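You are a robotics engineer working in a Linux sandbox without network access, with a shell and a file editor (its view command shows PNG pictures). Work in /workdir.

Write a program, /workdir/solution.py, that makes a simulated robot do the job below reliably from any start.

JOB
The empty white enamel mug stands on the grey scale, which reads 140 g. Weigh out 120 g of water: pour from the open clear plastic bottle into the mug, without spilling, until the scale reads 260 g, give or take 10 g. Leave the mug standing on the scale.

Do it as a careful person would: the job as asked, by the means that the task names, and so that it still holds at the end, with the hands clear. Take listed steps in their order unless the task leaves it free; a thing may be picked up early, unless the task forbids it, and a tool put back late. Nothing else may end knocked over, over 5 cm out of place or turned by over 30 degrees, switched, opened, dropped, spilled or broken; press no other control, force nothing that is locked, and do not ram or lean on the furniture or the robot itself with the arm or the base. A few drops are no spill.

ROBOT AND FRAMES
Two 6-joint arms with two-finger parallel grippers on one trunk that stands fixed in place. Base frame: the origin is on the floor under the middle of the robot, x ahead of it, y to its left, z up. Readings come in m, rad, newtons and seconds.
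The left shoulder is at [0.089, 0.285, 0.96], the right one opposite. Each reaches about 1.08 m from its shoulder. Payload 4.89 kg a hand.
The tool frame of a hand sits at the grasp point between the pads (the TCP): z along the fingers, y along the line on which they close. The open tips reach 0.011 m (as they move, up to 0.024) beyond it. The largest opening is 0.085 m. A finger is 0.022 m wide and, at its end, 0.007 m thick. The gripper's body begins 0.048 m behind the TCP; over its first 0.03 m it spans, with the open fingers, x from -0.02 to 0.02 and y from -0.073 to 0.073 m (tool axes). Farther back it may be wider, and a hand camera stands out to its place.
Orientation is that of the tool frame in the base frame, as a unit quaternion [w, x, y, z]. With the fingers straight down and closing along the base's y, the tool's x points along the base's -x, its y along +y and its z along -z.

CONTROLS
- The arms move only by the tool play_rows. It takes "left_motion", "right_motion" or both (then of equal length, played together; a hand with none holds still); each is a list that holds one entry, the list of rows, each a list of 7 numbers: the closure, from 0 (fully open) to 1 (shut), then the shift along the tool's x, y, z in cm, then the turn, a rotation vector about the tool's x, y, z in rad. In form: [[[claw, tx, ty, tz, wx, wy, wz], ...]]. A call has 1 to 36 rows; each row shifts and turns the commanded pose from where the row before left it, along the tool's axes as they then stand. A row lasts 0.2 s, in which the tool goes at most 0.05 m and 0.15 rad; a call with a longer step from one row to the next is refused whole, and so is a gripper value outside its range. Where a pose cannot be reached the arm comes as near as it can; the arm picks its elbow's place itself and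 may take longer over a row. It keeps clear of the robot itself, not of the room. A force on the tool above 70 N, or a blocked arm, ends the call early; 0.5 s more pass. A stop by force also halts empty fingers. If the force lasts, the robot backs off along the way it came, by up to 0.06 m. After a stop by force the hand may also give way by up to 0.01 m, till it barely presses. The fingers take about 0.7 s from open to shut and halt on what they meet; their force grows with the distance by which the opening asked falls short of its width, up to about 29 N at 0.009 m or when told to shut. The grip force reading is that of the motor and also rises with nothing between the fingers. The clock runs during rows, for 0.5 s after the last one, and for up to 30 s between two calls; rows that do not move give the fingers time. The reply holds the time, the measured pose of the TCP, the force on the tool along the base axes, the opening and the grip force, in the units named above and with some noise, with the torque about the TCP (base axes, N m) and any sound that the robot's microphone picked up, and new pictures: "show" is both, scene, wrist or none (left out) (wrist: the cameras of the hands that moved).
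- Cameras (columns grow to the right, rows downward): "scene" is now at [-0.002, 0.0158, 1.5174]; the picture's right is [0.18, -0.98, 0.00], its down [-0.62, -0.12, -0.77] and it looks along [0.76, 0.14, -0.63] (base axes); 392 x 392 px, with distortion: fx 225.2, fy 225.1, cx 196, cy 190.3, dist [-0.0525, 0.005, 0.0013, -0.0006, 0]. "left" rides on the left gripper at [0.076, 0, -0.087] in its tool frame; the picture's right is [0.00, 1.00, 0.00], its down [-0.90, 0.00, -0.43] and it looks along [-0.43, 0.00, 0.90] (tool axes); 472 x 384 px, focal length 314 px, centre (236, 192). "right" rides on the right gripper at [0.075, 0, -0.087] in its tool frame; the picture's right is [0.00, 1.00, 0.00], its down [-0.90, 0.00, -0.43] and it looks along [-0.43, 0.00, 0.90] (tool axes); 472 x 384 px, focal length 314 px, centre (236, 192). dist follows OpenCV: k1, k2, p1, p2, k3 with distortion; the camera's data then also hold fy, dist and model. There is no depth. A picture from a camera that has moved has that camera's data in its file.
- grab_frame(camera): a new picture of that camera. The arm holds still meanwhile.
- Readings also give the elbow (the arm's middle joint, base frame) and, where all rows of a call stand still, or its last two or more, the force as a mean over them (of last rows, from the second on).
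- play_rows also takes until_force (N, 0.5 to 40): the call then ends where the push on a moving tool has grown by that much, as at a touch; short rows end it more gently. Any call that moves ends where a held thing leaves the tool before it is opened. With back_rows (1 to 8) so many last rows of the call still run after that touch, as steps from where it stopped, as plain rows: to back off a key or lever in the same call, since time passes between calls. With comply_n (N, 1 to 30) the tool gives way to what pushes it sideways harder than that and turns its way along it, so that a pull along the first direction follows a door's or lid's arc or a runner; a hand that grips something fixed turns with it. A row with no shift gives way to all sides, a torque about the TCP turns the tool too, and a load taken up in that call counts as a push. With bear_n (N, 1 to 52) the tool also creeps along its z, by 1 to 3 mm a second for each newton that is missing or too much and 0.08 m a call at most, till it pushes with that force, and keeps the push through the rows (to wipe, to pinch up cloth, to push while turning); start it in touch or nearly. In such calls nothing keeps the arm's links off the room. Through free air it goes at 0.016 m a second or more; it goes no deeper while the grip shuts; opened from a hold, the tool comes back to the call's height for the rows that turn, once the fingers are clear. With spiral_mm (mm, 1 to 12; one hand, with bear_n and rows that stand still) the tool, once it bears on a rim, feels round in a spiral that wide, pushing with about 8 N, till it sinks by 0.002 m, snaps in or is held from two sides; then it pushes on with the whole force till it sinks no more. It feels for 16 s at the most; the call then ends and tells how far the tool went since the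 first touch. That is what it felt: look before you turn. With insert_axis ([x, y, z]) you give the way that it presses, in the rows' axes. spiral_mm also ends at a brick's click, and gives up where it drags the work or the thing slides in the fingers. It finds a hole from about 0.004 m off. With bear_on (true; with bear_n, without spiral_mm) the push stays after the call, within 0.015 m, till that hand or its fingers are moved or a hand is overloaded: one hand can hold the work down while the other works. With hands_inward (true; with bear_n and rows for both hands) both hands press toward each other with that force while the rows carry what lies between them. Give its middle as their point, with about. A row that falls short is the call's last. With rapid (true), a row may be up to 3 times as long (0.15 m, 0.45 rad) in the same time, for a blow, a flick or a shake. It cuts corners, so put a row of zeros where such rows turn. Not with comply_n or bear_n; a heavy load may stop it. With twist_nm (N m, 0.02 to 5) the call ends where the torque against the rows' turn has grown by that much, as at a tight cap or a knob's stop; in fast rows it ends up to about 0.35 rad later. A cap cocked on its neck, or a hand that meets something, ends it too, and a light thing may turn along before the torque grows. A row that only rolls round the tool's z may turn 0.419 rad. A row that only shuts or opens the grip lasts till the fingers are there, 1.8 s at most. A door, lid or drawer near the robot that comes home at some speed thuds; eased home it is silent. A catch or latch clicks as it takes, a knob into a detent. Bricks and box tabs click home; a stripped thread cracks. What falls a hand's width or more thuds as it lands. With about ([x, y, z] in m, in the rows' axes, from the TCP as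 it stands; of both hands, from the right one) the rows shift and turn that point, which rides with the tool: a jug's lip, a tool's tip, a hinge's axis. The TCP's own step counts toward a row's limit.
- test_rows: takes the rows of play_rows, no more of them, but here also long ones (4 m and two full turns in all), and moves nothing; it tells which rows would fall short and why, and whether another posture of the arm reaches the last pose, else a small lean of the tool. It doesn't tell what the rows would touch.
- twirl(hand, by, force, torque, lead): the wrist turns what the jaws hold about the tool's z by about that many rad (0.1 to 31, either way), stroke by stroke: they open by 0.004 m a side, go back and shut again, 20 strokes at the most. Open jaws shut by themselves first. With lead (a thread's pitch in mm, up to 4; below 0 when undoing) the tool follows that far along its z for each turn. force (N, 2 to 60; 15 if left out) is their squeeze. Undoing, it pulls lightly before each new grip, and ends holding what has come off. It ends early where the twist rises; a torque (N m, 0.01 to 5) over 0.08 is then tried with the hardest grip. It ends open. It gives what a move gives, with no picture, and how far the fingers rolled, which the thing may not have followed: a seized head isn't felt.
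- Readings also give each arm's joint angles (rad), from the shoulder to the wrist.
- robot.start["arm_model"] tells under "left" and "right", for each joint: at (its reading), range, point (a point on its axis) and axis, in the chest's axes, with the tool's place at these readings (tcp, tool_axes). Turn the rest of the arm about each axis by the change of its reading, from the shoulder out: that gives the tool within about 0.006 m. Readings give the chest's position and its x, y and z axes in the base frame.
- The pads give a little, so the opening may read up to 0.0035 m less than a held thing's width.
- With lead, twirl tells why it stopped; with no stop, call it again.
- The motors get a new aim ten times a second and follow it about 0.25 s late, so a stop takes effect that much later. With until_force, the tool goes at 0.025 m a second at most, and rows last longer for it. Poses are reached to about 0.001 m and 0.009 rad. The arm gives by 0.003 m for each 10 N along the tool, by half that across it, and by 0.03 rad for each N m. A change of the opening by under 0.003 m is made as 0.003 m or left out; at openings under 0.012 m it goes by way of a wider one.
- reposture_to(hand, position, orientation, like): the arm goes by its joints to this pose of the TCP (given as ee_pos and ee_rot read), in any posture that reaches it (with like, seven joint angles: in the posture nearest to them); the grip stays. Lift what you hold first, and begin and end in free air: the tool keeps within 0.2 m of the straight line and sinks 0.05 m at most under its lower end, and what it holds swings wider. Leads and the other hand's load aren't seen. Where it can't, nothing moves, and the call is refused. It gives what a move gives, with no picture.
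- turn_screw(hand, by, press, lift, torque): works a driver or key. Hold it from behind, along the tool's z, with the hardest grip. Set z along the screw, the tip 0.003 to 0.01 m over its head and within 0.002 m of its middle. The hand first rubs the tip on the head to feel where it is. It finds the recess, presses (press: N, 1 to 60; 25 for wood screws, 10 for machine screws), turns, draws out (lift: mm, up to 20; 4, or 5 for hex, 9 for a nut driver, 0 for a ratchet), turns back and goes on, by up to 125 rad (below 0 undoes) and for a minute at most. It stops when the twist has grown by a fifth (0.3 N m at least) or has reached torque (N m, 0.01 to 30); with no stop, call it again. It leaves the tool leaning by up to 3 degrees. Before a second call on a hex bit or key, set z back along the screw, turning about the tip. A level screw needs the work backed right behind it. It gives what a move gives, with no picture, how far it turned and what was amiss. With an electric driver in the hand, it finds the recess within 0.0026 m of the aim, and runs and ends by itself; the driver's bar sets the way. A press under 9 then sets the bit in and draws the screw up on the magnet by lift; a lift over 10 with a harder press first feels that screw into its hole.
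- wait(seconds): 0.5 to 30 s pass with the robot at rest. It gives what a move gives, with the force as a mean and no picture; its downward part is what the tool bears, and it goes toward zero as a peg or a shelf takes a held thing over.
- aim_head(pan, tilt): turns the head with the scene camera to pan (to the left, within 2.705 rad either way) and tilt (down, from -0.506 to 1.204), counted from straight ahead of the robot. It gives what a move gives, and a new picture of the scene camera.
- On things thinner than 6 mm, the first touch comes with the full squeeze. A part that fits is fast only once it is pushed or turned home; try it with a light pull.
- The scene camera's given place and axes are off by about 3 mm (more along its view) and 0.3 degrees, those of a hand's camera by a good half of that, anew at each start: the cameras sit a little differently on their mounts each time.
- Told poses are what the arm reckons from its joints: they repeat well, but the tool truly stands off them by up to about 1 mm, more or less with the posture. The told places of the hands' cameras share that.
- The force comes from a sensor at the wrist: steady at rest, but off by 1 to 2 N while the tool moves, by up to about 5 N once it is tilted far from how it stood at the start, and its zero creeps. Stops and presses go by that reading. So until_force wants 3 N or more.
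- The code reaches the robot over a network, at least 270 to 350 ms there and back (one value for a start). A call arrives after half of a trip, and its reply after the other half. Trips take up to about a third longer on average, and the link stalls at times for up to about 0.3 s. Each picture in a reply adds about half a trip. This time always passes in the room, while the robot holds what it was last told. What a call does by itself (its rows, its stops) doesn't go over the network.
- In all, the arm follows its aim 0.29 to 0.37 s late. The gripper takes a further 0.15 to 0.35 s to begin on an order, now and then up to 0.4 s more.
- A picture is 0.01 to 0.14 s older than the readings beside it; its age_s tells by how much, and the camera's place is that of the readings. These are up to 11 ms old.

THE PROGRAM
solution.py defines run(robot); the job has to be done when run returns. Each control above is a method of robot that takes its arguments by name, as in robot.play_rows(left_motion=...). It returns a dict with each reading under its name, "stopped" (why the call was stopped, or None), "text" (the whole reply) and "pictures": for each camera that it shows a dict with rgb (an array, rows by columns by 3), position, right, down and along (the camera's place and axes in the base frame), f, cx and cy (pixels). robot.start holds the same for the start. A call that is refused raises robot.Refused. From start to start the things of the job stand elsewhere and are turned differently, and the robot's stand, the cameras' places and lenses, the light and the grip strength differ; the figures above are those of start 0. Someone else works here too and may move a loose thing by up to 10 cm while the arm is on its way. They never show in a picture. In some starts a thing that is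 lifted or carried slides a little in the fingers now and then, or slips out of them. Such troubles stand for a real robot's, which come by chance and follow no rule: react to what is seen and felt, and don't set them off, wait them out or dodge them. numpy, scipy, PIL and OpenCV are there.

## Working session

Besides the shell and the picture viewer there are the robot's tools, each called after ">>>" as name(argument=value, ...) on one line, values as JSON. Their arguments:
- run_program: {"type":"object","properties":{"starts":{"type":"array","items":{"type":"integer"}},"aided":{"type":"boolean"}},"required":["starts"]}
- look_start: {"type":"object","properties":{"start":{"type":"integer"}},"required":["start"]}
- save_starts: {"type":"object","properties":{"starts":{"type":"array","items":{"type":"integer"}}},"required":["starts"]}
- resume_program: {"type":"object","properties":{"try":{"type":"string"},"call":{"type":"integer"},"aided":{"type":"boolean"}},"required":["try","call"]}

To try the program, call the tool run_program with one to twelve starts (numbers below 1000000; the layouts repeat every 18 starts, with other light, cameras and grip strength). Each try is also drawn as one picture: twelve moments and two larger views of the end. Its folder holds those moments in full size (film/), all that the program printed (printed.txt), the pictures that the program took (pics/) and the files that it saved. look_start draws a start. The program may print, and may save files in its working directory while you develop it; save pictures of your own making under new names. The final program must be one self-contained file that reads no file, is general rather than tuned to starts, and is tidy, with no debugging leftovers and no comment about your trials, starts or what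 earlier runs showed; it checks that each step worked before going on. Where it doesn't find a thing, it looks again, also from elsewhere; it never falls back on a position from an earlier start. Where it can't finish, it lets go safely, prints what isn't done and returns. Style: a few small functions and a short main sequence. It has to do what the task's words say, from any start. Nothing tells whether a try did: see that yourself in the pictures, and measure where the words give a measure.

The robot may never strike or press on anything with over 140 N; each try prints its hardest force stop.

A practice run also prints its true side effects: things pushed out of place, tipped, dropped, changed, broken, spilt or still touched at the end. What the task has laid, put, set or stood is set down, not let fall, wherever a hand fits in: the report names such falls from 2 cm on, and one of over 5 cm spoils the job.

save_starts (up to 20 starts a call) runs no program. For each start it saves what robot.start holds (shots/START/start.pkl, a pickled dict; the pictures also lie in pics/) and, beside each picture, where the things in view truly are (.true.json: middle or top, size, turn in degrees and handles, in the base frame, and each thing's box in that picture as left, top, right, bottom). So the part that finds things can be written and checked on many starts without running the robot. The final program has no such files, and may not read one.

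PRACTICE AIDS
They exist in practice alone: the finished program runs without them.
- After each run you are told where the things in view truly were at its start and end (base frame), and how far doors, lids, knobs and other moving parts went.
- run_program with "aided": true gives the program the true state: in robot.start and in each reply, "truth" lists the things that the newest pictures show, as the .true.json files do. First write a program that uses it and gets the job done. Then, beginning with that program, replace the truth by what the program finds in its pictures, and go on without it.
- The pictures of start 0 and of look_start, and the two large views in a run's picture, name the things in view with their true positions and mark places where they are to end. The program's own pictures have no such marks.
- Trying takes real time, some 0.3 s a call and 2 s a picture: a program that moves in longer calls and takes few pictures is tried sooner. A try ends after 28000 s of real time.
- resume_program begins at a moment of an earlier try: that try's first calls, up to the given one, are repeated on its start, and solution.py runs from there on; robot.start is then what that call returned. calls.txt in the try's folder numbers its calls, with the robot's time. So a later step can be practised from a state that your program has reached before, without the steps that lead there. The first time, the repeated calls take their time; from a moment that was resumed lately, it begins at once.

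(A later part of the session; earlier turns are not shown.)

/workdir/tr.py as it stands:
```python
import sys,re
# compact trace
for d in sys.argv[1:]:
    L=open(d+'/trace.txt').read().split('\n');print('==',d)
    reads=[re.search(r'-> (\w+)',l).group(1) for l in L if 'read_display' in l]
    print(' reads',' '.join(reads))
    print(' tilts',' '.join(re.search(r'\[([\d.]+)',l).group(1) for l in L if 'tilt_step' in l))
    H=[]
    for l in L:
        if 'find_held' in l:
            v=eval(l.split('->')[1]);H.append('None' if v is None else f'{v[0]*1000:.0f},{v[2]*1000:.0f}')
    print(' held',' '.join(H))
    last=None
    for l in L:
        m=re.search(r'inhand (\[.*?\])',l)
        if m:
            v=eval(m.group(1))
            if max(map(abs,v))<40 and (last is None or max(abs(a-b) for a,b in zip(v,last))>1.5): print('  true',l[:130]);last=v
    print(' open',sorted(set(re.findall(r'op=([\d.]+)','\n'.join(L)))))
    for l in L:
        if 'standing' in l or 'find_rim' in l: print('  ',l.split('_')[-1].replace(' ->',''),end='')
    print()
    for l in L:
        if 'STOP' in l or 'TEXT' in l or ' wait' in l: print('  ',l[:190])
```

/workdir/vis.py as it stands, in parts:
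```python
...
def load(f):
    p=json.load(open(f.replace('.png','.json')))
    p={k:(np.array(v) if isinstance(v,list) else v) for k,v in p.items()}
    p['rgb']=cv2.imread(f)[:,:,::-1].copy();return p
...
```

>>> run_program(starts=[19,20,22,23,24,25,27,28], aided=true)

```text
start 19: the program ran to its end; ended at 115 s after 84 calls; force stops 0; side effects: none; picture: runs/006_start19/film.png
truly, at the start (base frame, m): water bottle middle [0.825, 0.303, 0.816], turned 145.0 degrees; enamel mug middle [0.883, -0.23, 0.768], turned -90.0 degrees; scrap scale tare button middle [0.779, -0.27, 0.729], slid to -0.0 (shut 0.0, open 0.002)
truly, at the end (base frame, m): water bottle middle [0.83, 0.302, 0.816], turned 146.0 degrees; enamel mug middle [0.883, -0.23, 0.768], turned -90.0 degrees; scrap scale tare button middle [0.779, -0.27, 0.729], slid to -0.0 (shut 0.0, open 0.002); lid middle [0.85, 0.23, 0.716], turned -90.0 degrees; scrap scale middle [0.865, -0.215, 0.719], turned -90.0 degrees; copper wire ball middle [0.771, 0.537, 0.728], turned -62.0 degrees; finished copper bundle middle [0.85, -0.41, 0.737], turned -105.0 degrees; copper bin middle [0.87, -0.405, 0.752], turned -90.0 degrees; finished copper bundle middle [0.935, -0.4, 0.737], turned -80.0 degrees; copper lead snip middle [0.801, -0.049, 0.712], turned -70.0 degrees; long bolt middle [0.866, -0.012, 0.714], turned 132.0 degrees; copper lead snip middle [0.771, 0.032, 0.712], turned 0.0 degrees; long flat screwdriver middle [1.046, 0.32, 0.726], turned 85.0 degrees; pliers handle middle [1.119, -0.162, 0.721], turned to 0.0 degrees (shut 0.0, open 32.0); plastic bin middle [0.87, -0.575, 0.752], turned -90.0 degrees; combination pliers middle [1.165, -0.172, 0.72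], turned -138.0 degrees
truly, parts that move: scrap scale tare button slides from 0 (shut) to 2 (open) mm: -0 at the start, -0 to -0 on the way, -0 at the end; pliers handle turns from 0 (shut) to 32 (open) degrees: 0 at the start, 0 to 0 on the way, 0 at the end
reads 260

start 20: the program ran to its end; ended at 112 s after 83 calls; force stops 0; side effects: none; picture: runs/006_start20/film.png
truly, at the start (base frame, m): water bottle middle [0.974, 0.357, 0.816], turned 177.0 degrees; enamel mug middle [0.933, -0.18, 0.768], turned -90.0 degrees; scrap scale tare button middle [0.829, -0.22, 0.729], slid to -0.0 (shut 0.0, open 0.002)
truly, at the end (base frame, m): water bottle middle [0.978, 0.355, 0.816], turned 177.0 degrees; enamel mug middle [0.933, -0.18, 0.768], turned -90.0 degrees; lid middle [0.9, 0.28, 0.716], turned -90.0 degrees; copper wire ball middle [0.821, 0.587, 0.728], turned -62.0 degrees; scrap scale tare button middle [0.829, -0.22, 0.729], slid to -0.0 (shut 0.0, open 0.002); scrap scale middle [0.915, -0.165, 0.719], turned -90.0 degrees; finished copper bundle middle [0.9, -0.36, 0.737], turned -105.0 degrees; copper bin middle [0.92, -0.355, 0.752], turned -90.0 degrees; copper lead snip middle [0.851, 0.001, 0.712], turned -70.0 degrees; finished copper bundle middle [0.985, -0.35, 0.737], turned -80.0 degrees; long flat screwdriver middle [1.096, 0.37, 0.726], turned 85.0 degrees; long bolt middle [0.916, 0.037, 0.714], turned 132.0 degrees; copper lead snip middle [0.821, 0.082, 0.712], turned 0.0 degrees; pliers handle middle [1.169, -0.112, 0.721], turned to 0.0 degrees (shut 0.0, open 32.0); plastic bin middle [0.92, -0.525, 0.752], turned -90.0 degrees; combination pliers middle [1.215, -0.122, 0.72], turned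 -138.0 degrees
truly, parts that move: scrap scale tare button slides from 0 (shut) to 2 (open) mm: -0 at the start, -0 to -0 on the way, -0 at the end; pliers handle turns from 0 (shut) to 32 (open) degrees: 0 at the start, 0 to 0 on the way, 0 at the end
reads 262

start 22: the program ran to its end; ended at 101 s after 77 calls; force stops 0; side effects: none; picture: runs/006_start22/film.png
truly, at the start (base frame, m): water bottle middle [0.931, 0.195, 0.816], turned 86.0 degrees; enamel mug middle [0.933, -0.18, 0.768], turned -90.0 degrees
truly, at the end (base frame, m): water bottle middle [0.93, 0.194, 0.816], turned 86.0 degrees; enamel mug middle [0.933, -0.18, 0.768], turned -90.0 degrees; lid middle [0.9, 0.28, 0.716], turned -90.0 degrees; copper lead snip middle [0.821, 0.082, 0.712], turned 0.0 degrees; scrap scale tare button middle [0.829, -0.22, 0.729], slid to -0.0 (shut 0.0, open 0.002); scrap scale middle [0.915, -0.165, 0.719], turned -90.0 degrees; copper lead snip middle [0.851, 0.001, 0.712], turned -70.0 degrees; long bolt middle [0.916, 0.037, 0.714], turned 132.0 degrees; finished copper bundle middle [0.9, -0.36, 0.737], turned -105.0 degrees; copper bin middle [0.92, -0.355, 0.752], turned -90.0 degrees; finished copper bundle middle [0.985, -0.35, 0.737], turned -80.0 degrees; long flat screwdriver middle [1.096, 0.37, 0.726], turned 85.0 degrees; pliers handle middle [1.169, -0.112, 0.721], turned to 0.0 degrees (shut 0.0, open 32.0); plastic bin middle [0.92, -0.525, 0.752], turned -90.0 degrees; combination pliers middle [1.215, -0.122, 0.72], turned -138.0 degrees
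truly, parts that move: scrap scale tare button slides from 0 (shut) to 2 (open) mm: -0 at the start, -0 to -0 on the way, -0 at the end; pliers handle turns from 0 (shut) to 32 (open) degrees: 0 at the start, 0 to 0 on the way, 0 at the end
reads 262

start 23: the program ran to its end; ended at 107 s after 79 calls; force stops 0; side effects: none; picture: runs/006_start23/film.png
truly, at the start (base frame, m): water bottle middle [0.832, 0.253, 0.816], turned 87.0 degrees; enamel mug middle [0.833, -0.13, 0.768], turned -90.0 degrees; scrap scale tare button middle [0.729, -0.17, 0.729], slid to -0.0 (shut 0.0, open 0.002)
truly, at the end (base frame, m): water bottle middle [0.826, 0.256, 0.816], turned 90.0 degrees; enamel mug middle [0.833, -0.13, 0.768], turned -90.0 degrees; lid middle [0.8, 0.33, 0.716], turned -90.0 degrees; copper lead snip middle [0.721, 0.132, 0.712], turned 0.0 degrees; scrap scale tare button middle [0.729, -0.17, 0.729], slid to -0.0 (shut 0.0, open 0.002); scrap scale middle [0.815, -0.115, 0.719], turned -90.0 degrees; finished copper bundle middle [0.8, -0.31, 0.737], turned -105.0 degrees; copper bin middle [0.82, -0.305, 0.752], turned -90.0 degrees; long bolt middle [0.816, 0.088, 0.714], turned 132.0 degrees; copper lead snip middle [0.751, 0.051, 0.712], turned -70.0 degrees; finished copper bundle middle [0.885, -0.3, 0.737], turned -80.0 degrees; long flat screwdriver middle [0.996, 0.42, 0.726], turned 85.0 degrees; pliers handle middle [1.069, -0.062, 0.721], turned to 0.0 degrees (shut 0.0, open 32.0); plastic bin middle [0.82, -0.475, 0.752], turned -90.0 degrees; combination pliers middle [1.115, -0.072, 0.72], turned -138.0 degrees
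truly, parts that move: scrap scale tare button slides from 0 (shut) to 2 (open) mm: -0 at the start, -0 to -0 on the way, -0 at the end; pliers handle turns from 0 (shut) to 32 (open) degrees: 0 at the start, 0 to 0 on the way, 0 at the end
reads 258

start 24: the program ran to its end; ended at 116 s after 86 calls; force stops 0; side effects: none; picture: runs/006_start24/film.png
truly, at the start (base frame, m): water bottle middle [0.929, 0.205, 0.816], turned 110.0 degrees; enamel mug middle [0.883, -0.23, 0.768], turned -90.0 degrees; lid middle [0.85, 0.23, 0.716], turned -90.0 degrees; copper wire ball middle [0.771, 0.537, 0.728], turned -62.0 degrees
truly, at the end (base frame, m): water bottle middle [0.937, 0.202, 0.816], turned 120.0 degrees; enamel mug middle [0.883, -0.23, 0.768], turned -90.0 degrees; lid middle [0.85, 0.23, 0.716], turned -90.0 degrees; scrap scale tare button middle [0.779, -0.27, 0.729], slid to -0.0 (shut 0.0, open 0.002); scrap scale middle [0.865, -0.215, 0.719], turned -90.0 degrees; copper lead snip middle [0.771, 0.032, 0.712], turned 0.0 degrees; finished copper bundle middle [0.85, -0.41, 0.737], turned -105.0 degrees; copper bin middle [0.87, -0.405, 0.752], turned -90.0 degrees; long flat screwdriver middle [1.046, 0.32, 0.726], turned 85.0 degrees; finished copper bundle middle [0.935, -0.4, 0.737], turned -80.0 degrees; long bolt middle [0.866, -0.012, 0.714], turned 132.0 degrees; copper lead snip middle [0.801, -0.049, 0.712], turned -70.0 degrees; pliers handle middle [1.119, -0.162, 0.721], turned to 0.0 degrees (shut 0.0, open 32.0); spring clip middle [1.163, 0.208, 0.726], turned -60.0 degrees; plastic bin middle [0.87, -0.575, 0.752], turned -90.0 degrees; combination pliers middle [1.165, -0.172, 0.72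], turned -138.0 degrees
truly, parts that move: scrap scale tare button slides from 0 (shut) to 2 (open) mm: -0 at the start, -0 to -0 on the way, -0 at the end; pliers handle turns from 0 (shut) to 32 (open) degrees: 0 at the start, 0 to 0 on the way, 0 at the end
reads 264

start 25: the program ran to its end; ended at 144 s after 81 calls; force stops 0; side effects: water bottle is still touched; picture: runs/006_start25/film.png
truly, at the start (base frame, m): water bottle middle [0.957, 0.241, 0.816], turned 9.0 degrees; enamel mug middle [0.883, -0.18, 0.768], turned -90.0 degrees; scrap scale tare button middle [0.779, -0.22, 0.729], slid to -0.0 (shut 0.0, open 0.002)
truly, at the end (base frame, m): water bottle middle [0.952, 0.24, 0.819], turned 1.0 degrees; enamel mug middle [0.883, -0.18, 0.768], turned -90.0 degrees; long flat screwdriver middle [1.046, 0.37, 0.726], turned 85.0 degrees; scrap scale tare button middle [0.779, -0.22, 0.729], slid to -0.0 (shut 0.0, open 0.002); spring clip middle [1.163, 0.258, 0.726], turned -60.0 degrees; scrap scale middle [0.865, -0.165, 0.719], turned -90.0 degrees; copper lead snip middle [0.771, 0.082, 0.712], turned 0.0 degrees; long bolt middle [0.85, 0.023, 0.714], turned 110.0 degrees; finished copper bundle middle [0.85, -0.36, 0.737], turned -105.0 degrees; copper bin middle [0.87, -0.355, 0.752], turned -90.0 degrees; finished copper bundle middle [0.935, -0.35, 0.737], turned -80.0 degrees; copper lead snip middle [0.801, 0.001, 0.712], turned -70.0 degrees; plywood board middle [1.226, 0.473, 0.716], turned -89.0 degrees; plastic bin middle [0.87, -0.525, 0.752], turned -90.0 degrees; pliers handle middle [1.119, -0.112, 0.721], turned to 0.0 degrees (shut 0.0, open 32.0); copper wire ball middle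 [0.771, 0.587, 0.728], turned -62.0 degrees
truly, parts that move: scrap scale tare button slides from 0 (shut) to 2 (open) mm: -0 at the start, -0 to -0 on the way, -0 at the end; pliers handle turns from 0 (shut) to 32 (open) degrees: 0 at the start, 0 to 0 on the way, 0 at the end
Not done: the bench was not felt under the bottle

start 27: the program ran to its end; ended at 111 s after 83 calls; force stops 0; side effects: none; picture: runs/006_start27/film.png
truly, at the start (base frame, m): water bottle middle [0.766, 0.273, 0.816], turned -75.0 degrees; enamel mug middle [0.883, -0.23, 0.768], turned -90.0 degrees; scrap scale tare button middle [0.779, -0.27, 0.729], slid to -0.0 (shut 0.0, open 0.002)
truly, at the end (base frame, m): water bottle middle [0.765, 0.271, 0.816], turned -76.0 degrees; enamel mug middle [0.883, -0.23, 0.768], turned -90.0 degrees; scrap scale tare button middle [0.779, -0.27, 0.729], slid to -0.0 (shut 0.0, open 0.002); scrap scale middle [0.865, -0.215, 0.719], turned -90.0 degrees; lid middle [0.85, 0.23, 0.716], turned -90.0 degrees; finished copper bundle middle [0.85, -0.41, 0.737], turned -105.0 degrees; copper bin middle [0.87, -0.405, 0.752], turned -90.0 degrees; copper wire ball middle [0.771, 0.537, 0.728], turned -62.0 degrees; finished copper bundle middle [0.935, -0.4, 0.737], turned -80.0 degrees; copper lead snip middle [0.801, -0.049, 0.712], turned -70.0 degrees; long bolt middle [0.866, -0.012, 0.714], turned 132.0 degrees; copper lead snip middle [0.771, 0.032, 0.712], turned 0.0 degrees; pliers handle middle [1.119, -0.162, 0.721], turned to 0.0 degrees (shut 0.0, open 32.0); plain winding frame middle [0.85, 0.631, 0.791], turned -53.0 degrees; plastic bin middle [0.87, -0.575, 0.752], turned -90.0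 degrees; combination pliers middle [1.165, -0.172, 0.72], turned -138.0 degrees
truly, parts that move: scrap scale tare button slides from 0 (shut) to 2 (open) mm: -0 at the start, -0 to -0 on the way, -0 at the end; pliers handle turns from 0 (shut) to 32 (open) degrees: 0 at the start, 0 to 0 on the way, 0 at the end
reads 260

start 28: the program ran to its end; ended at 104 s after 81 calls; force stops 0; side effects: none; picture: runs/006_start28/film.png
truly, at the start (base frame, m): water bottle middle [0.793, 0.151, 0.816], turned 35.0 degrees; enamel mug middle [0.883, -0.18, 0.768], turned -90.0 degrees; scrap scale tare button middle [0.779, -0.22, 0.729], slid to -0.0 (shut 0.0, open 0.002); finished copper bundle middle [0.85, -0.36, 0.737], turned -105.0 degrees; copper bin middle [0.87, -0.355, 0.752], turned -90.0 degrees; scrap scale middle [0.865, -0.165, 0.719], turned -90.0 degrees; copper lead snip middle [0.771, 0.082, 0.712], turned 0.0 degrees; finished copper bundle middle [0.935, -0.35, 0.737], turned -80.0 degrees
truly, at the end (base frame, m): water bottle middle [0.793, 0.151, 0.816], turned 31.0 degrees; enamel mug middle [0.883, -0.18, 0.768], turned -90.0 degrees; copper lead snip middle [0.771, 0.082, 0.712], turned 0.0 degrees; scrap scale tare button middle [0.779, -0.22, 0.729], slid to -0.0 (shut 0.0, open 0.002); scrap scale middle [0.865, -0.165, 0.719], turned -90.0 degrees; lid middle [0.85, 0.28, 0.716], turned -90.0 degrees; copper lead snip middle [0.801, 0.001, 0.712], turned -70.0 degrees; finished copper bundle middle [0.85, -0.36, 0.737], turned -105.0 degrees; copper bin middle [0.87, -0.355, 0.752], turned -90.0 degrees; finished copper bundle middle [0.935, -0.35, 0.737], turned -80.0 degrees; long bolt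 middle [0.866, 0.038, 0.714], turned 132.0 degrees; pliers handle middle [1.119, -0.112, 0.721], turned to 0.0 degrees (shut 0.0, open 32.0); plastic bin middle [0.87, -0.525, 0.752], turned -90.0 degrees; combination pliers middle [1.165, -0.122, 0.72], turned -138.0 degrees; long flat screwdriver middle [1.046, 0.37, 0.726], turned 85.0 degrees
truly, parts that move: scrap scale tare button slides from 0 (shut) to 2 (open) mm: -0 at the start, -0 to -0 on the way, -0 at the end; pliers handle turns from 0 (shut) to 32 (open) degrees: 0 at the start, 0 to 0 on the way, 0 at the end
reads 262
```

```bash
cd /workdir; python3 tr.py runs/006_start25 | cut -c1-260; for s in 19 20 22 23 24 27 28; do python3 tr.py runs/006_start$s | grep -e == -e true -e open -e reads | cut -c1-150|sed 's/mug.*//'; done
```

```text
== runs/006_start25
 reads 140 140 140 140 140 140 140 140 140 140 140 140 140 140 140 140 140 140 140
 tilts 
 held None None None None None None
  true 16 grab_frame left bottle [0.957, 0.241, 0.816] yaw 9.0 tilt 0 inhand [-21.0, 1.0, 1.0] mug [0.883, -0.18, 0.768]
  true 20 grab_frame right bottle [0.958, 0.241, 0.817] yaw 1.0 tilt 0 inhand [-28.0, 1.0, 2.0] mug [0.883, -0.18, 0.768]
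  true 23 grab_frame right bottle [0.916, -0.025, 0.805] yaw -5.0 tilt 51 inhand [-23.0, 2.0, -2.0] mug [0.883, -0.18, 0.768]
  true 26 grab_frame right bottle [0.914, -0.038, 0.818] yaw 0.0 tilt 3 inhand [-25.0, 2.0, -2.0] mug [0.883, -0.18, 0.768]
  true 32 grab_frame right bottle [0.915, -0.026, 0.805] yaw -4.0 tilt 53 inhand [-23.0, 2.0, -2.0] mug [0.883, -0.18, 0.768]
  true 50 grab_frame right bottle [0.915, -0.026, 0.806] yaw -4.0 tilt 53 inhand [-21.0, 2.0, -2.0] mug [0.883, -0.18, 0.768]
  true 53 grab_frame right bottle [0.913, -0.038, 0.818] yaw 0.0 tilt 3 inhand [-23.0, 2.0, -2.0] mug [0.883, -0.18, 0.768]
 open ['0.0585', '0.0588', '0.0592', '0.0597', '0.06', '0.0604', '0.0852']
   rim [0.8838, -0.1638, 0.8062]   rim [0.8828, -0.1646, 0.8056]   ring [0.9587, 0.2418, 0.9118]   ring [0.9606, 0.241, 0.911]   ring [0.9567, 0.2419, 0.9109]   ring [0.9559, 0.2421, 0.9106]   ring [0.9559, 0.2421, 0.9106]   rim [0.8827, -0.1647, 0.8066]   rim
   73 wait  t=132.2 L=[0.9545, 0.2426, 0.8407] F=[-0.6, -1.28, 1.92] op=0.0604
   74 play_rows L t=133.7 L=[0.955, 0.2423, 0.8403] F=[0.1, -1.4, 3.3] op=0.06 STOP stopped in row 3 (left hand): the force on the tool changed by as much as was asked; the commanded pose now l
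   75 wait  t=135.0 L=[0.9548, 0.2424, 0.8404] F=[-0.38, -1.22, 2.17] op=0.0604
   76 play_rows L t=136.4 L=[0.955, 0.2423, 0.8403] F=[-0.1, -1.4, 3.7] op=0.06 STOP stopped in row 3 (left hand): the force on the tool changed by as much as was asked; the commanded pose now 
   77 wait  t=137.8 L=[0.9551, 0.2423, 0.8406] F=[-0.51, -0.94, 1.91] op=0.06
   78 play_rows L t=139.2 L=[0.9552, 0.2422, 0.8403] F=[-0.5, -1.0, 3.1] op=0.06 STOP stopped in row 2 (left hand): the force on the tool changed by as much as was asked; the commanded pose now
   79 wait  t=140.6 L=[0.9552, 0.2422, 0.8405] F=[-0.59, -0.76, 1.84] op=0.06
   80 play_rows L t=141.9 L=[0.9549, 0.2419, 0.8403] F=[-0.1, -0.4, 3.6] op=0.06 STOP stopped in row 2 (left hand): the force on the tool changed by as much as was asked; the commanded pose now
   81 wait  t=143.3 L=[0.9548, 0.2418, 0.8405] F=[-0.66, -0.74, 2.31] op=0.06
== runs/006_start19
 reads 140 140 140 140 140 140 140 140 140 140 144 155 163 170 180 190 198 207 216 225 233 240 247 252 255 257 259 260 260
  true 16 grab_frame left bottle [0.825, 0.303, 0.816] yaw 145.0 tilt 0 inhand [-21.0, -1.0, -6.0] 
  true 20 grab_frame right bottle [0.826, 0.304, 0.861] yaw 146.0 tilt 0 inhand [20.0, -1.0, -3.0] 
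 open ['0.0588', '0.0852']
== runs/006_start20
 reads 140 140 140 140 140 140 140 140 140 140 144 155 164 174 183 191 201 209 213 224 235 243 250 254 259 262 262
  true 16 grab_frame left bottle [0.974, 0.357, 0.816] yaw 177.0 tilt 0 inhand [-22.0, -0.0, -2.0] 
  true 20 grab_frame right bottle [0.975, 0.356, 0.861] yaw 177.0 tilt 0 inhand [19.0, 0.0, -2.0] 
 open ['0.0588', '0.0852']
== runs/006_start22
 reads 140 140 140 140 140 140 140 140 140 140 144 153 163 172 182 192 201 209 215 224 232 239 248 257 262 262
  true 16 grab_frame left bottle [0.931, 0.195, 0.816] yaw 86.0 tilt 0 inhand [-22.0, -0.0, -2.0] 
  true 20 grab_frame right bottle [0.93, 0.195, 0.86] yaw 86.0 tilt 0 inhand [20.0, -0.0, 1.0] 
  true 39 grab_frame right bottle [0.963, -0.055, 0.827] yaw 119.0 tilt 79 inhand [20.0, -2.0, 0.0] 
  true 43 grab_frame right bottle [0.964, -0.054, 0.827] yaw 122.0 tilt 80 inhand [19.0, -0.0, 1.0] 
  true 51 grab_frame right bottle [0.964, -0.054, 0.829] yaw 129.0 tilt 82 inhand [20.0, -2.0, 1.0] 
  true 68 grab_frame right bottle [0.967, -0.04, 0.861] yaw 86.0 tilt 0 inhand [21.0, -0.0, 1.0] 
 open ['0.0599', '0.0851']
== runs/006_start23
 reads 140 140 140 140 140 140 140 140 140 140 145 156 164 172 182 192 200 209 217 226 234 242 248 255 258 258
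  true 16 grab_frame left bottle [0.832, 0.253, 0.816] yaw 87.0 tilt 0 inhand [-26.0, 1.0, 1.0] 
  true 20 grab_frame right bottle [0.834, 0.255, 0.86] yaw 89.0 tilt 0 inhand [19.0, -1.0, 2.0] 
 open ['0.058', '0.0585', '0.0853']
== runs/006_start24
 reads 140 140 140 140 140 140 140 140 140 140 145 156 165 174 183 191 200 208 216 226 237 246 251 253 255 256 261 264 264
  true 16 grab_frame left bottle [0.929, 0.205, 0.816] yaw 110.0 tilt 0 inhand [-22.0, 1.0, 2.0] 
  true 20 grab_frame right bottle [0.929, 0.204, 0.862] yaw 109.0 tilt 0 inhand [18.0, 2.0, 2.0] 
  true 23 grab_frame right bottle [0.912, -0.111, 0.831] yaw 133.0 tilt 60 inhand [20.0, 2.0, 2.0] 
  true 54 grab_frame right bottle [0.918, -0.099, 0.826] yaw 156.0 tilt 82 inhand [20.0, 0.0, 1.0] 
  true 75 grab_frame right bottle [0.918, -0.091, 0.852] yaw 119.0 tilt 1 inhand [16.0, 3.0, -0.0] 
 open ['0.0581', '0.0585', '0.0592', '0.0596', '0.0851']
== runs/006_start27
 reads 140 140 140 140 140 140 140 140 140 141 144 156 165 172 180 188 197 207 217 226 233 241 248 254 258 260 260
  true 16 grab_frame left bottle [0.766, 0.273, 0.816] yaw -75.0 tilt 0 inhand [-25.0, -2.0, -3.0] 
  true 20 grab_frame right bottle [0.766, 0.27, 0.86] yaw -77.0 tilt 0 inhand [21.0, 0.0, -0.0] 
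 open ['0.06', '0.0852']
== runs/006_start28
 reads 140 140 140 140 140 140 140 140 140 140 146 155 161 170 179 189 198 206 215 223 232 240 247 252 254 257 262 262
  true 16 grab_frame left bottle [0.793, 0.151, 0.816] yaw 35.0 tilt 0 inhand [-20.0, -0.0, 0.0] 
  true 20 grab_frame right bottle [0.793, 0.151, 0.862] yaw 34.0 tilt 0 inhand [17.0, -0.0, 1.0] 
 open ['0.058', '0.0588', '0.0853']
```

```bash
cd /workdir; grep -v "^   " runs/006_start25/trace.txt | sed -n 16,24p | cut -c1-170; echo; grep -v "^   " runs/006_start24/trace.txt | sed -n 17,22p | cut -c1-170; python3 - <<'E'
import pickle
for s in (19,20,22,23,24,25,27,28):
    L=pickle.load(open(f'/workdir/runs/006_start{s}/log.pkl','rb'))
    print(s,[(r['left_gripper_force'],r['left_opening'],r['left_contact_force'][2]) for n,r,p in L[16:22] if 'clock' in r])
E
grep -ho "inhand.*\]" runs/006_start25/trace.txt | sed 's/mug.*//' | uniq | tr '\n' ' '
```

```text
16 grab_frame left bottle [0.957, 0.241, 0.816] yaw 9.0 tilt 0 inhand [-21.0, 1.0, 1.0] mug [0.883, -0.18, 0.768]
17 play_rows L t=26.7 L=[0.9565, 0.2424, 0.7992] F=[-1.1, -0.5, 5.9] op=0.0852
18 play_rows L t=29.1 L=[0.9561, 0.2424, 0.7992] F=[-1.02, -0.93, 5.97] op=0.06
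19 play_rows L t=32.4 L=[0.9563, 0.2424, 0.8445] F=[-1.0, -0.3, 7.7] op=0.0585
20 grab_frame right bottle [0.958, 0.241, 0.817] yaw 1.0 tilt 0 inhand [-28.0, 1.0, 2.0] mug [0.883, -0.18, 0.768]
21 play_rows L t=37.1 L=[0.9148, -0.0369, 0.842] F=[-0.5, 2.3, 12.8] op=0.0588
22 play_rows L t=41.4 L=[0.9133, -0.0438, 0.8188] F=[-0.7, -0.6, 2.1] op=0.0604
23 grab_frame right bottle [0.916, -0.025, 0.805] yaw -5.0 tilt 51 inhand [-23.0, 2.0, -2.0] mug [0.883, -0.18, 0.768]
24 play_rows L t=43.1 L=[0.9133, -0.0438, 0.8188] F=[-0.67, -0.7, 2.09] op=0.0604

17 play_rows L t=28.4 L=[0.9275, 0.2064, 0.7989] F=[2.2, 0.7, 1.2] op=0.0851
18 play_rows L t=31.0 L=[0.9275, 0.2066, 0.7988] F=[2.34, 1.29, 1.23] op=0.0596
19 play_rows L t=33.2 L=[0.9273, 0.2066, 0.8443] F=[2.3, 1.1, -3.6] op=0.0596
20 grab_frame right bottle [0.929, 0.204, 0.862] yaw 109.0 tilt 0 inhand [18.0, 2.0, 2.0] mug [0.883, -0.23, 0.768]
21 play_rows L t=38.1 L=[0.9166, -0.0879, 0.8383] F=[2.1, 1.6, -3.3] op=0.0592
22 play_rows L t=42.6 L=[0.9147, -0.0931, 0.8224] F=[2.1, 0.9, -3.2] op=0.0592
19 [(0.0, 0.0852, 1.0), (41.9, 0.0588, 0.6), (42.1, 0.0588, -4.0), (42.8, 0.0588, -3.6), (42.0, 0.0588, -3.4)]
20 [(0.1, 0.0852, 0.7), (35.5, 0.0588, 0.5), (35.6, 0.0588, -5.0), (35.8, 0.0588, -3.7), (36.4, 0.0588, -4.3)]
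22 [(0.2, 0.0851, 3.4), (24.3, 0.0599, 3.5), (24.3, 0.0599, -1.1), (25.0, 0.0599, -1.5), (24.6, 0.0599, -0.9)]
23 [(0.0, 0.0853, -2.4), (42.1, 0.058, -2.2), (42.6, 0.058, -7.3), (42.4, 0.058, -6.7), (42.7, 0.0585, -6.3)]
24 [(0.0, 0.0851, 1.2), (42.5, 0.0596, 1.1), (42.9, 0.0596, -3.6), (40.9, 0.0592, -3.3), (41.1, 0.0592, -3.2)]
25 [(0.1, 0.0852, 5.9), (32.6, 0.06, 6.0), (32.6, 0.0585, 7.7), (32.8, 0.0588, 12.8), (33.0, 0.0604, 2.1)]
27 [(0.1, 0.0852, -0.4), (39.7, 0.06, 2.8), (40.0, 0.06, -5.2), (39.8, 0.06, -5.1), (40.6, 0.06, -5.0)]
28 [(0.1, 0.0853, -1.9), (43.5, 0.0588, -2.5), (43.4, 0.0588, -7.0), (42.8, 0.0588, -6.5), (43.2, 0.058, -6.5)]
inhand [-339.0, -88.0, 331.0]  inhand [-339.0, -87.0, 331.0]  inhand [-22.0, -32.0, 436.0]  inhand [-22.0, -0.0, 198.0]  inhand [-21.0, 1.0, 117.0]  inhand [-22.0, 0.0, 60.0]  inhand [-21.0, 1.0, 1.0]  inhand [-28.0, 1.0, 2.0]  inhand [-23.0, 2.0, -2.0]  inhand [-25.0, 2.0, -2.0]  inhand [-23.0, 2.0, -2.0]  inhand [-24.0, 3.0, -2.0]  inhand [-22.0, 2.0, -2.0]  inhand [-24.0, 2.0, -2.0]  inhand [-21.0, 2.0, -2.0]  inhand [-23.0, 2.0, -2.0]  inhand [-22.0, 2.0, -3.0]  inhand [-23.0, 2.0, -2.0]  inhand [-23.0, 1.0, -2.0]  inhand [-23.0, 2.0, -3.0]  
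```

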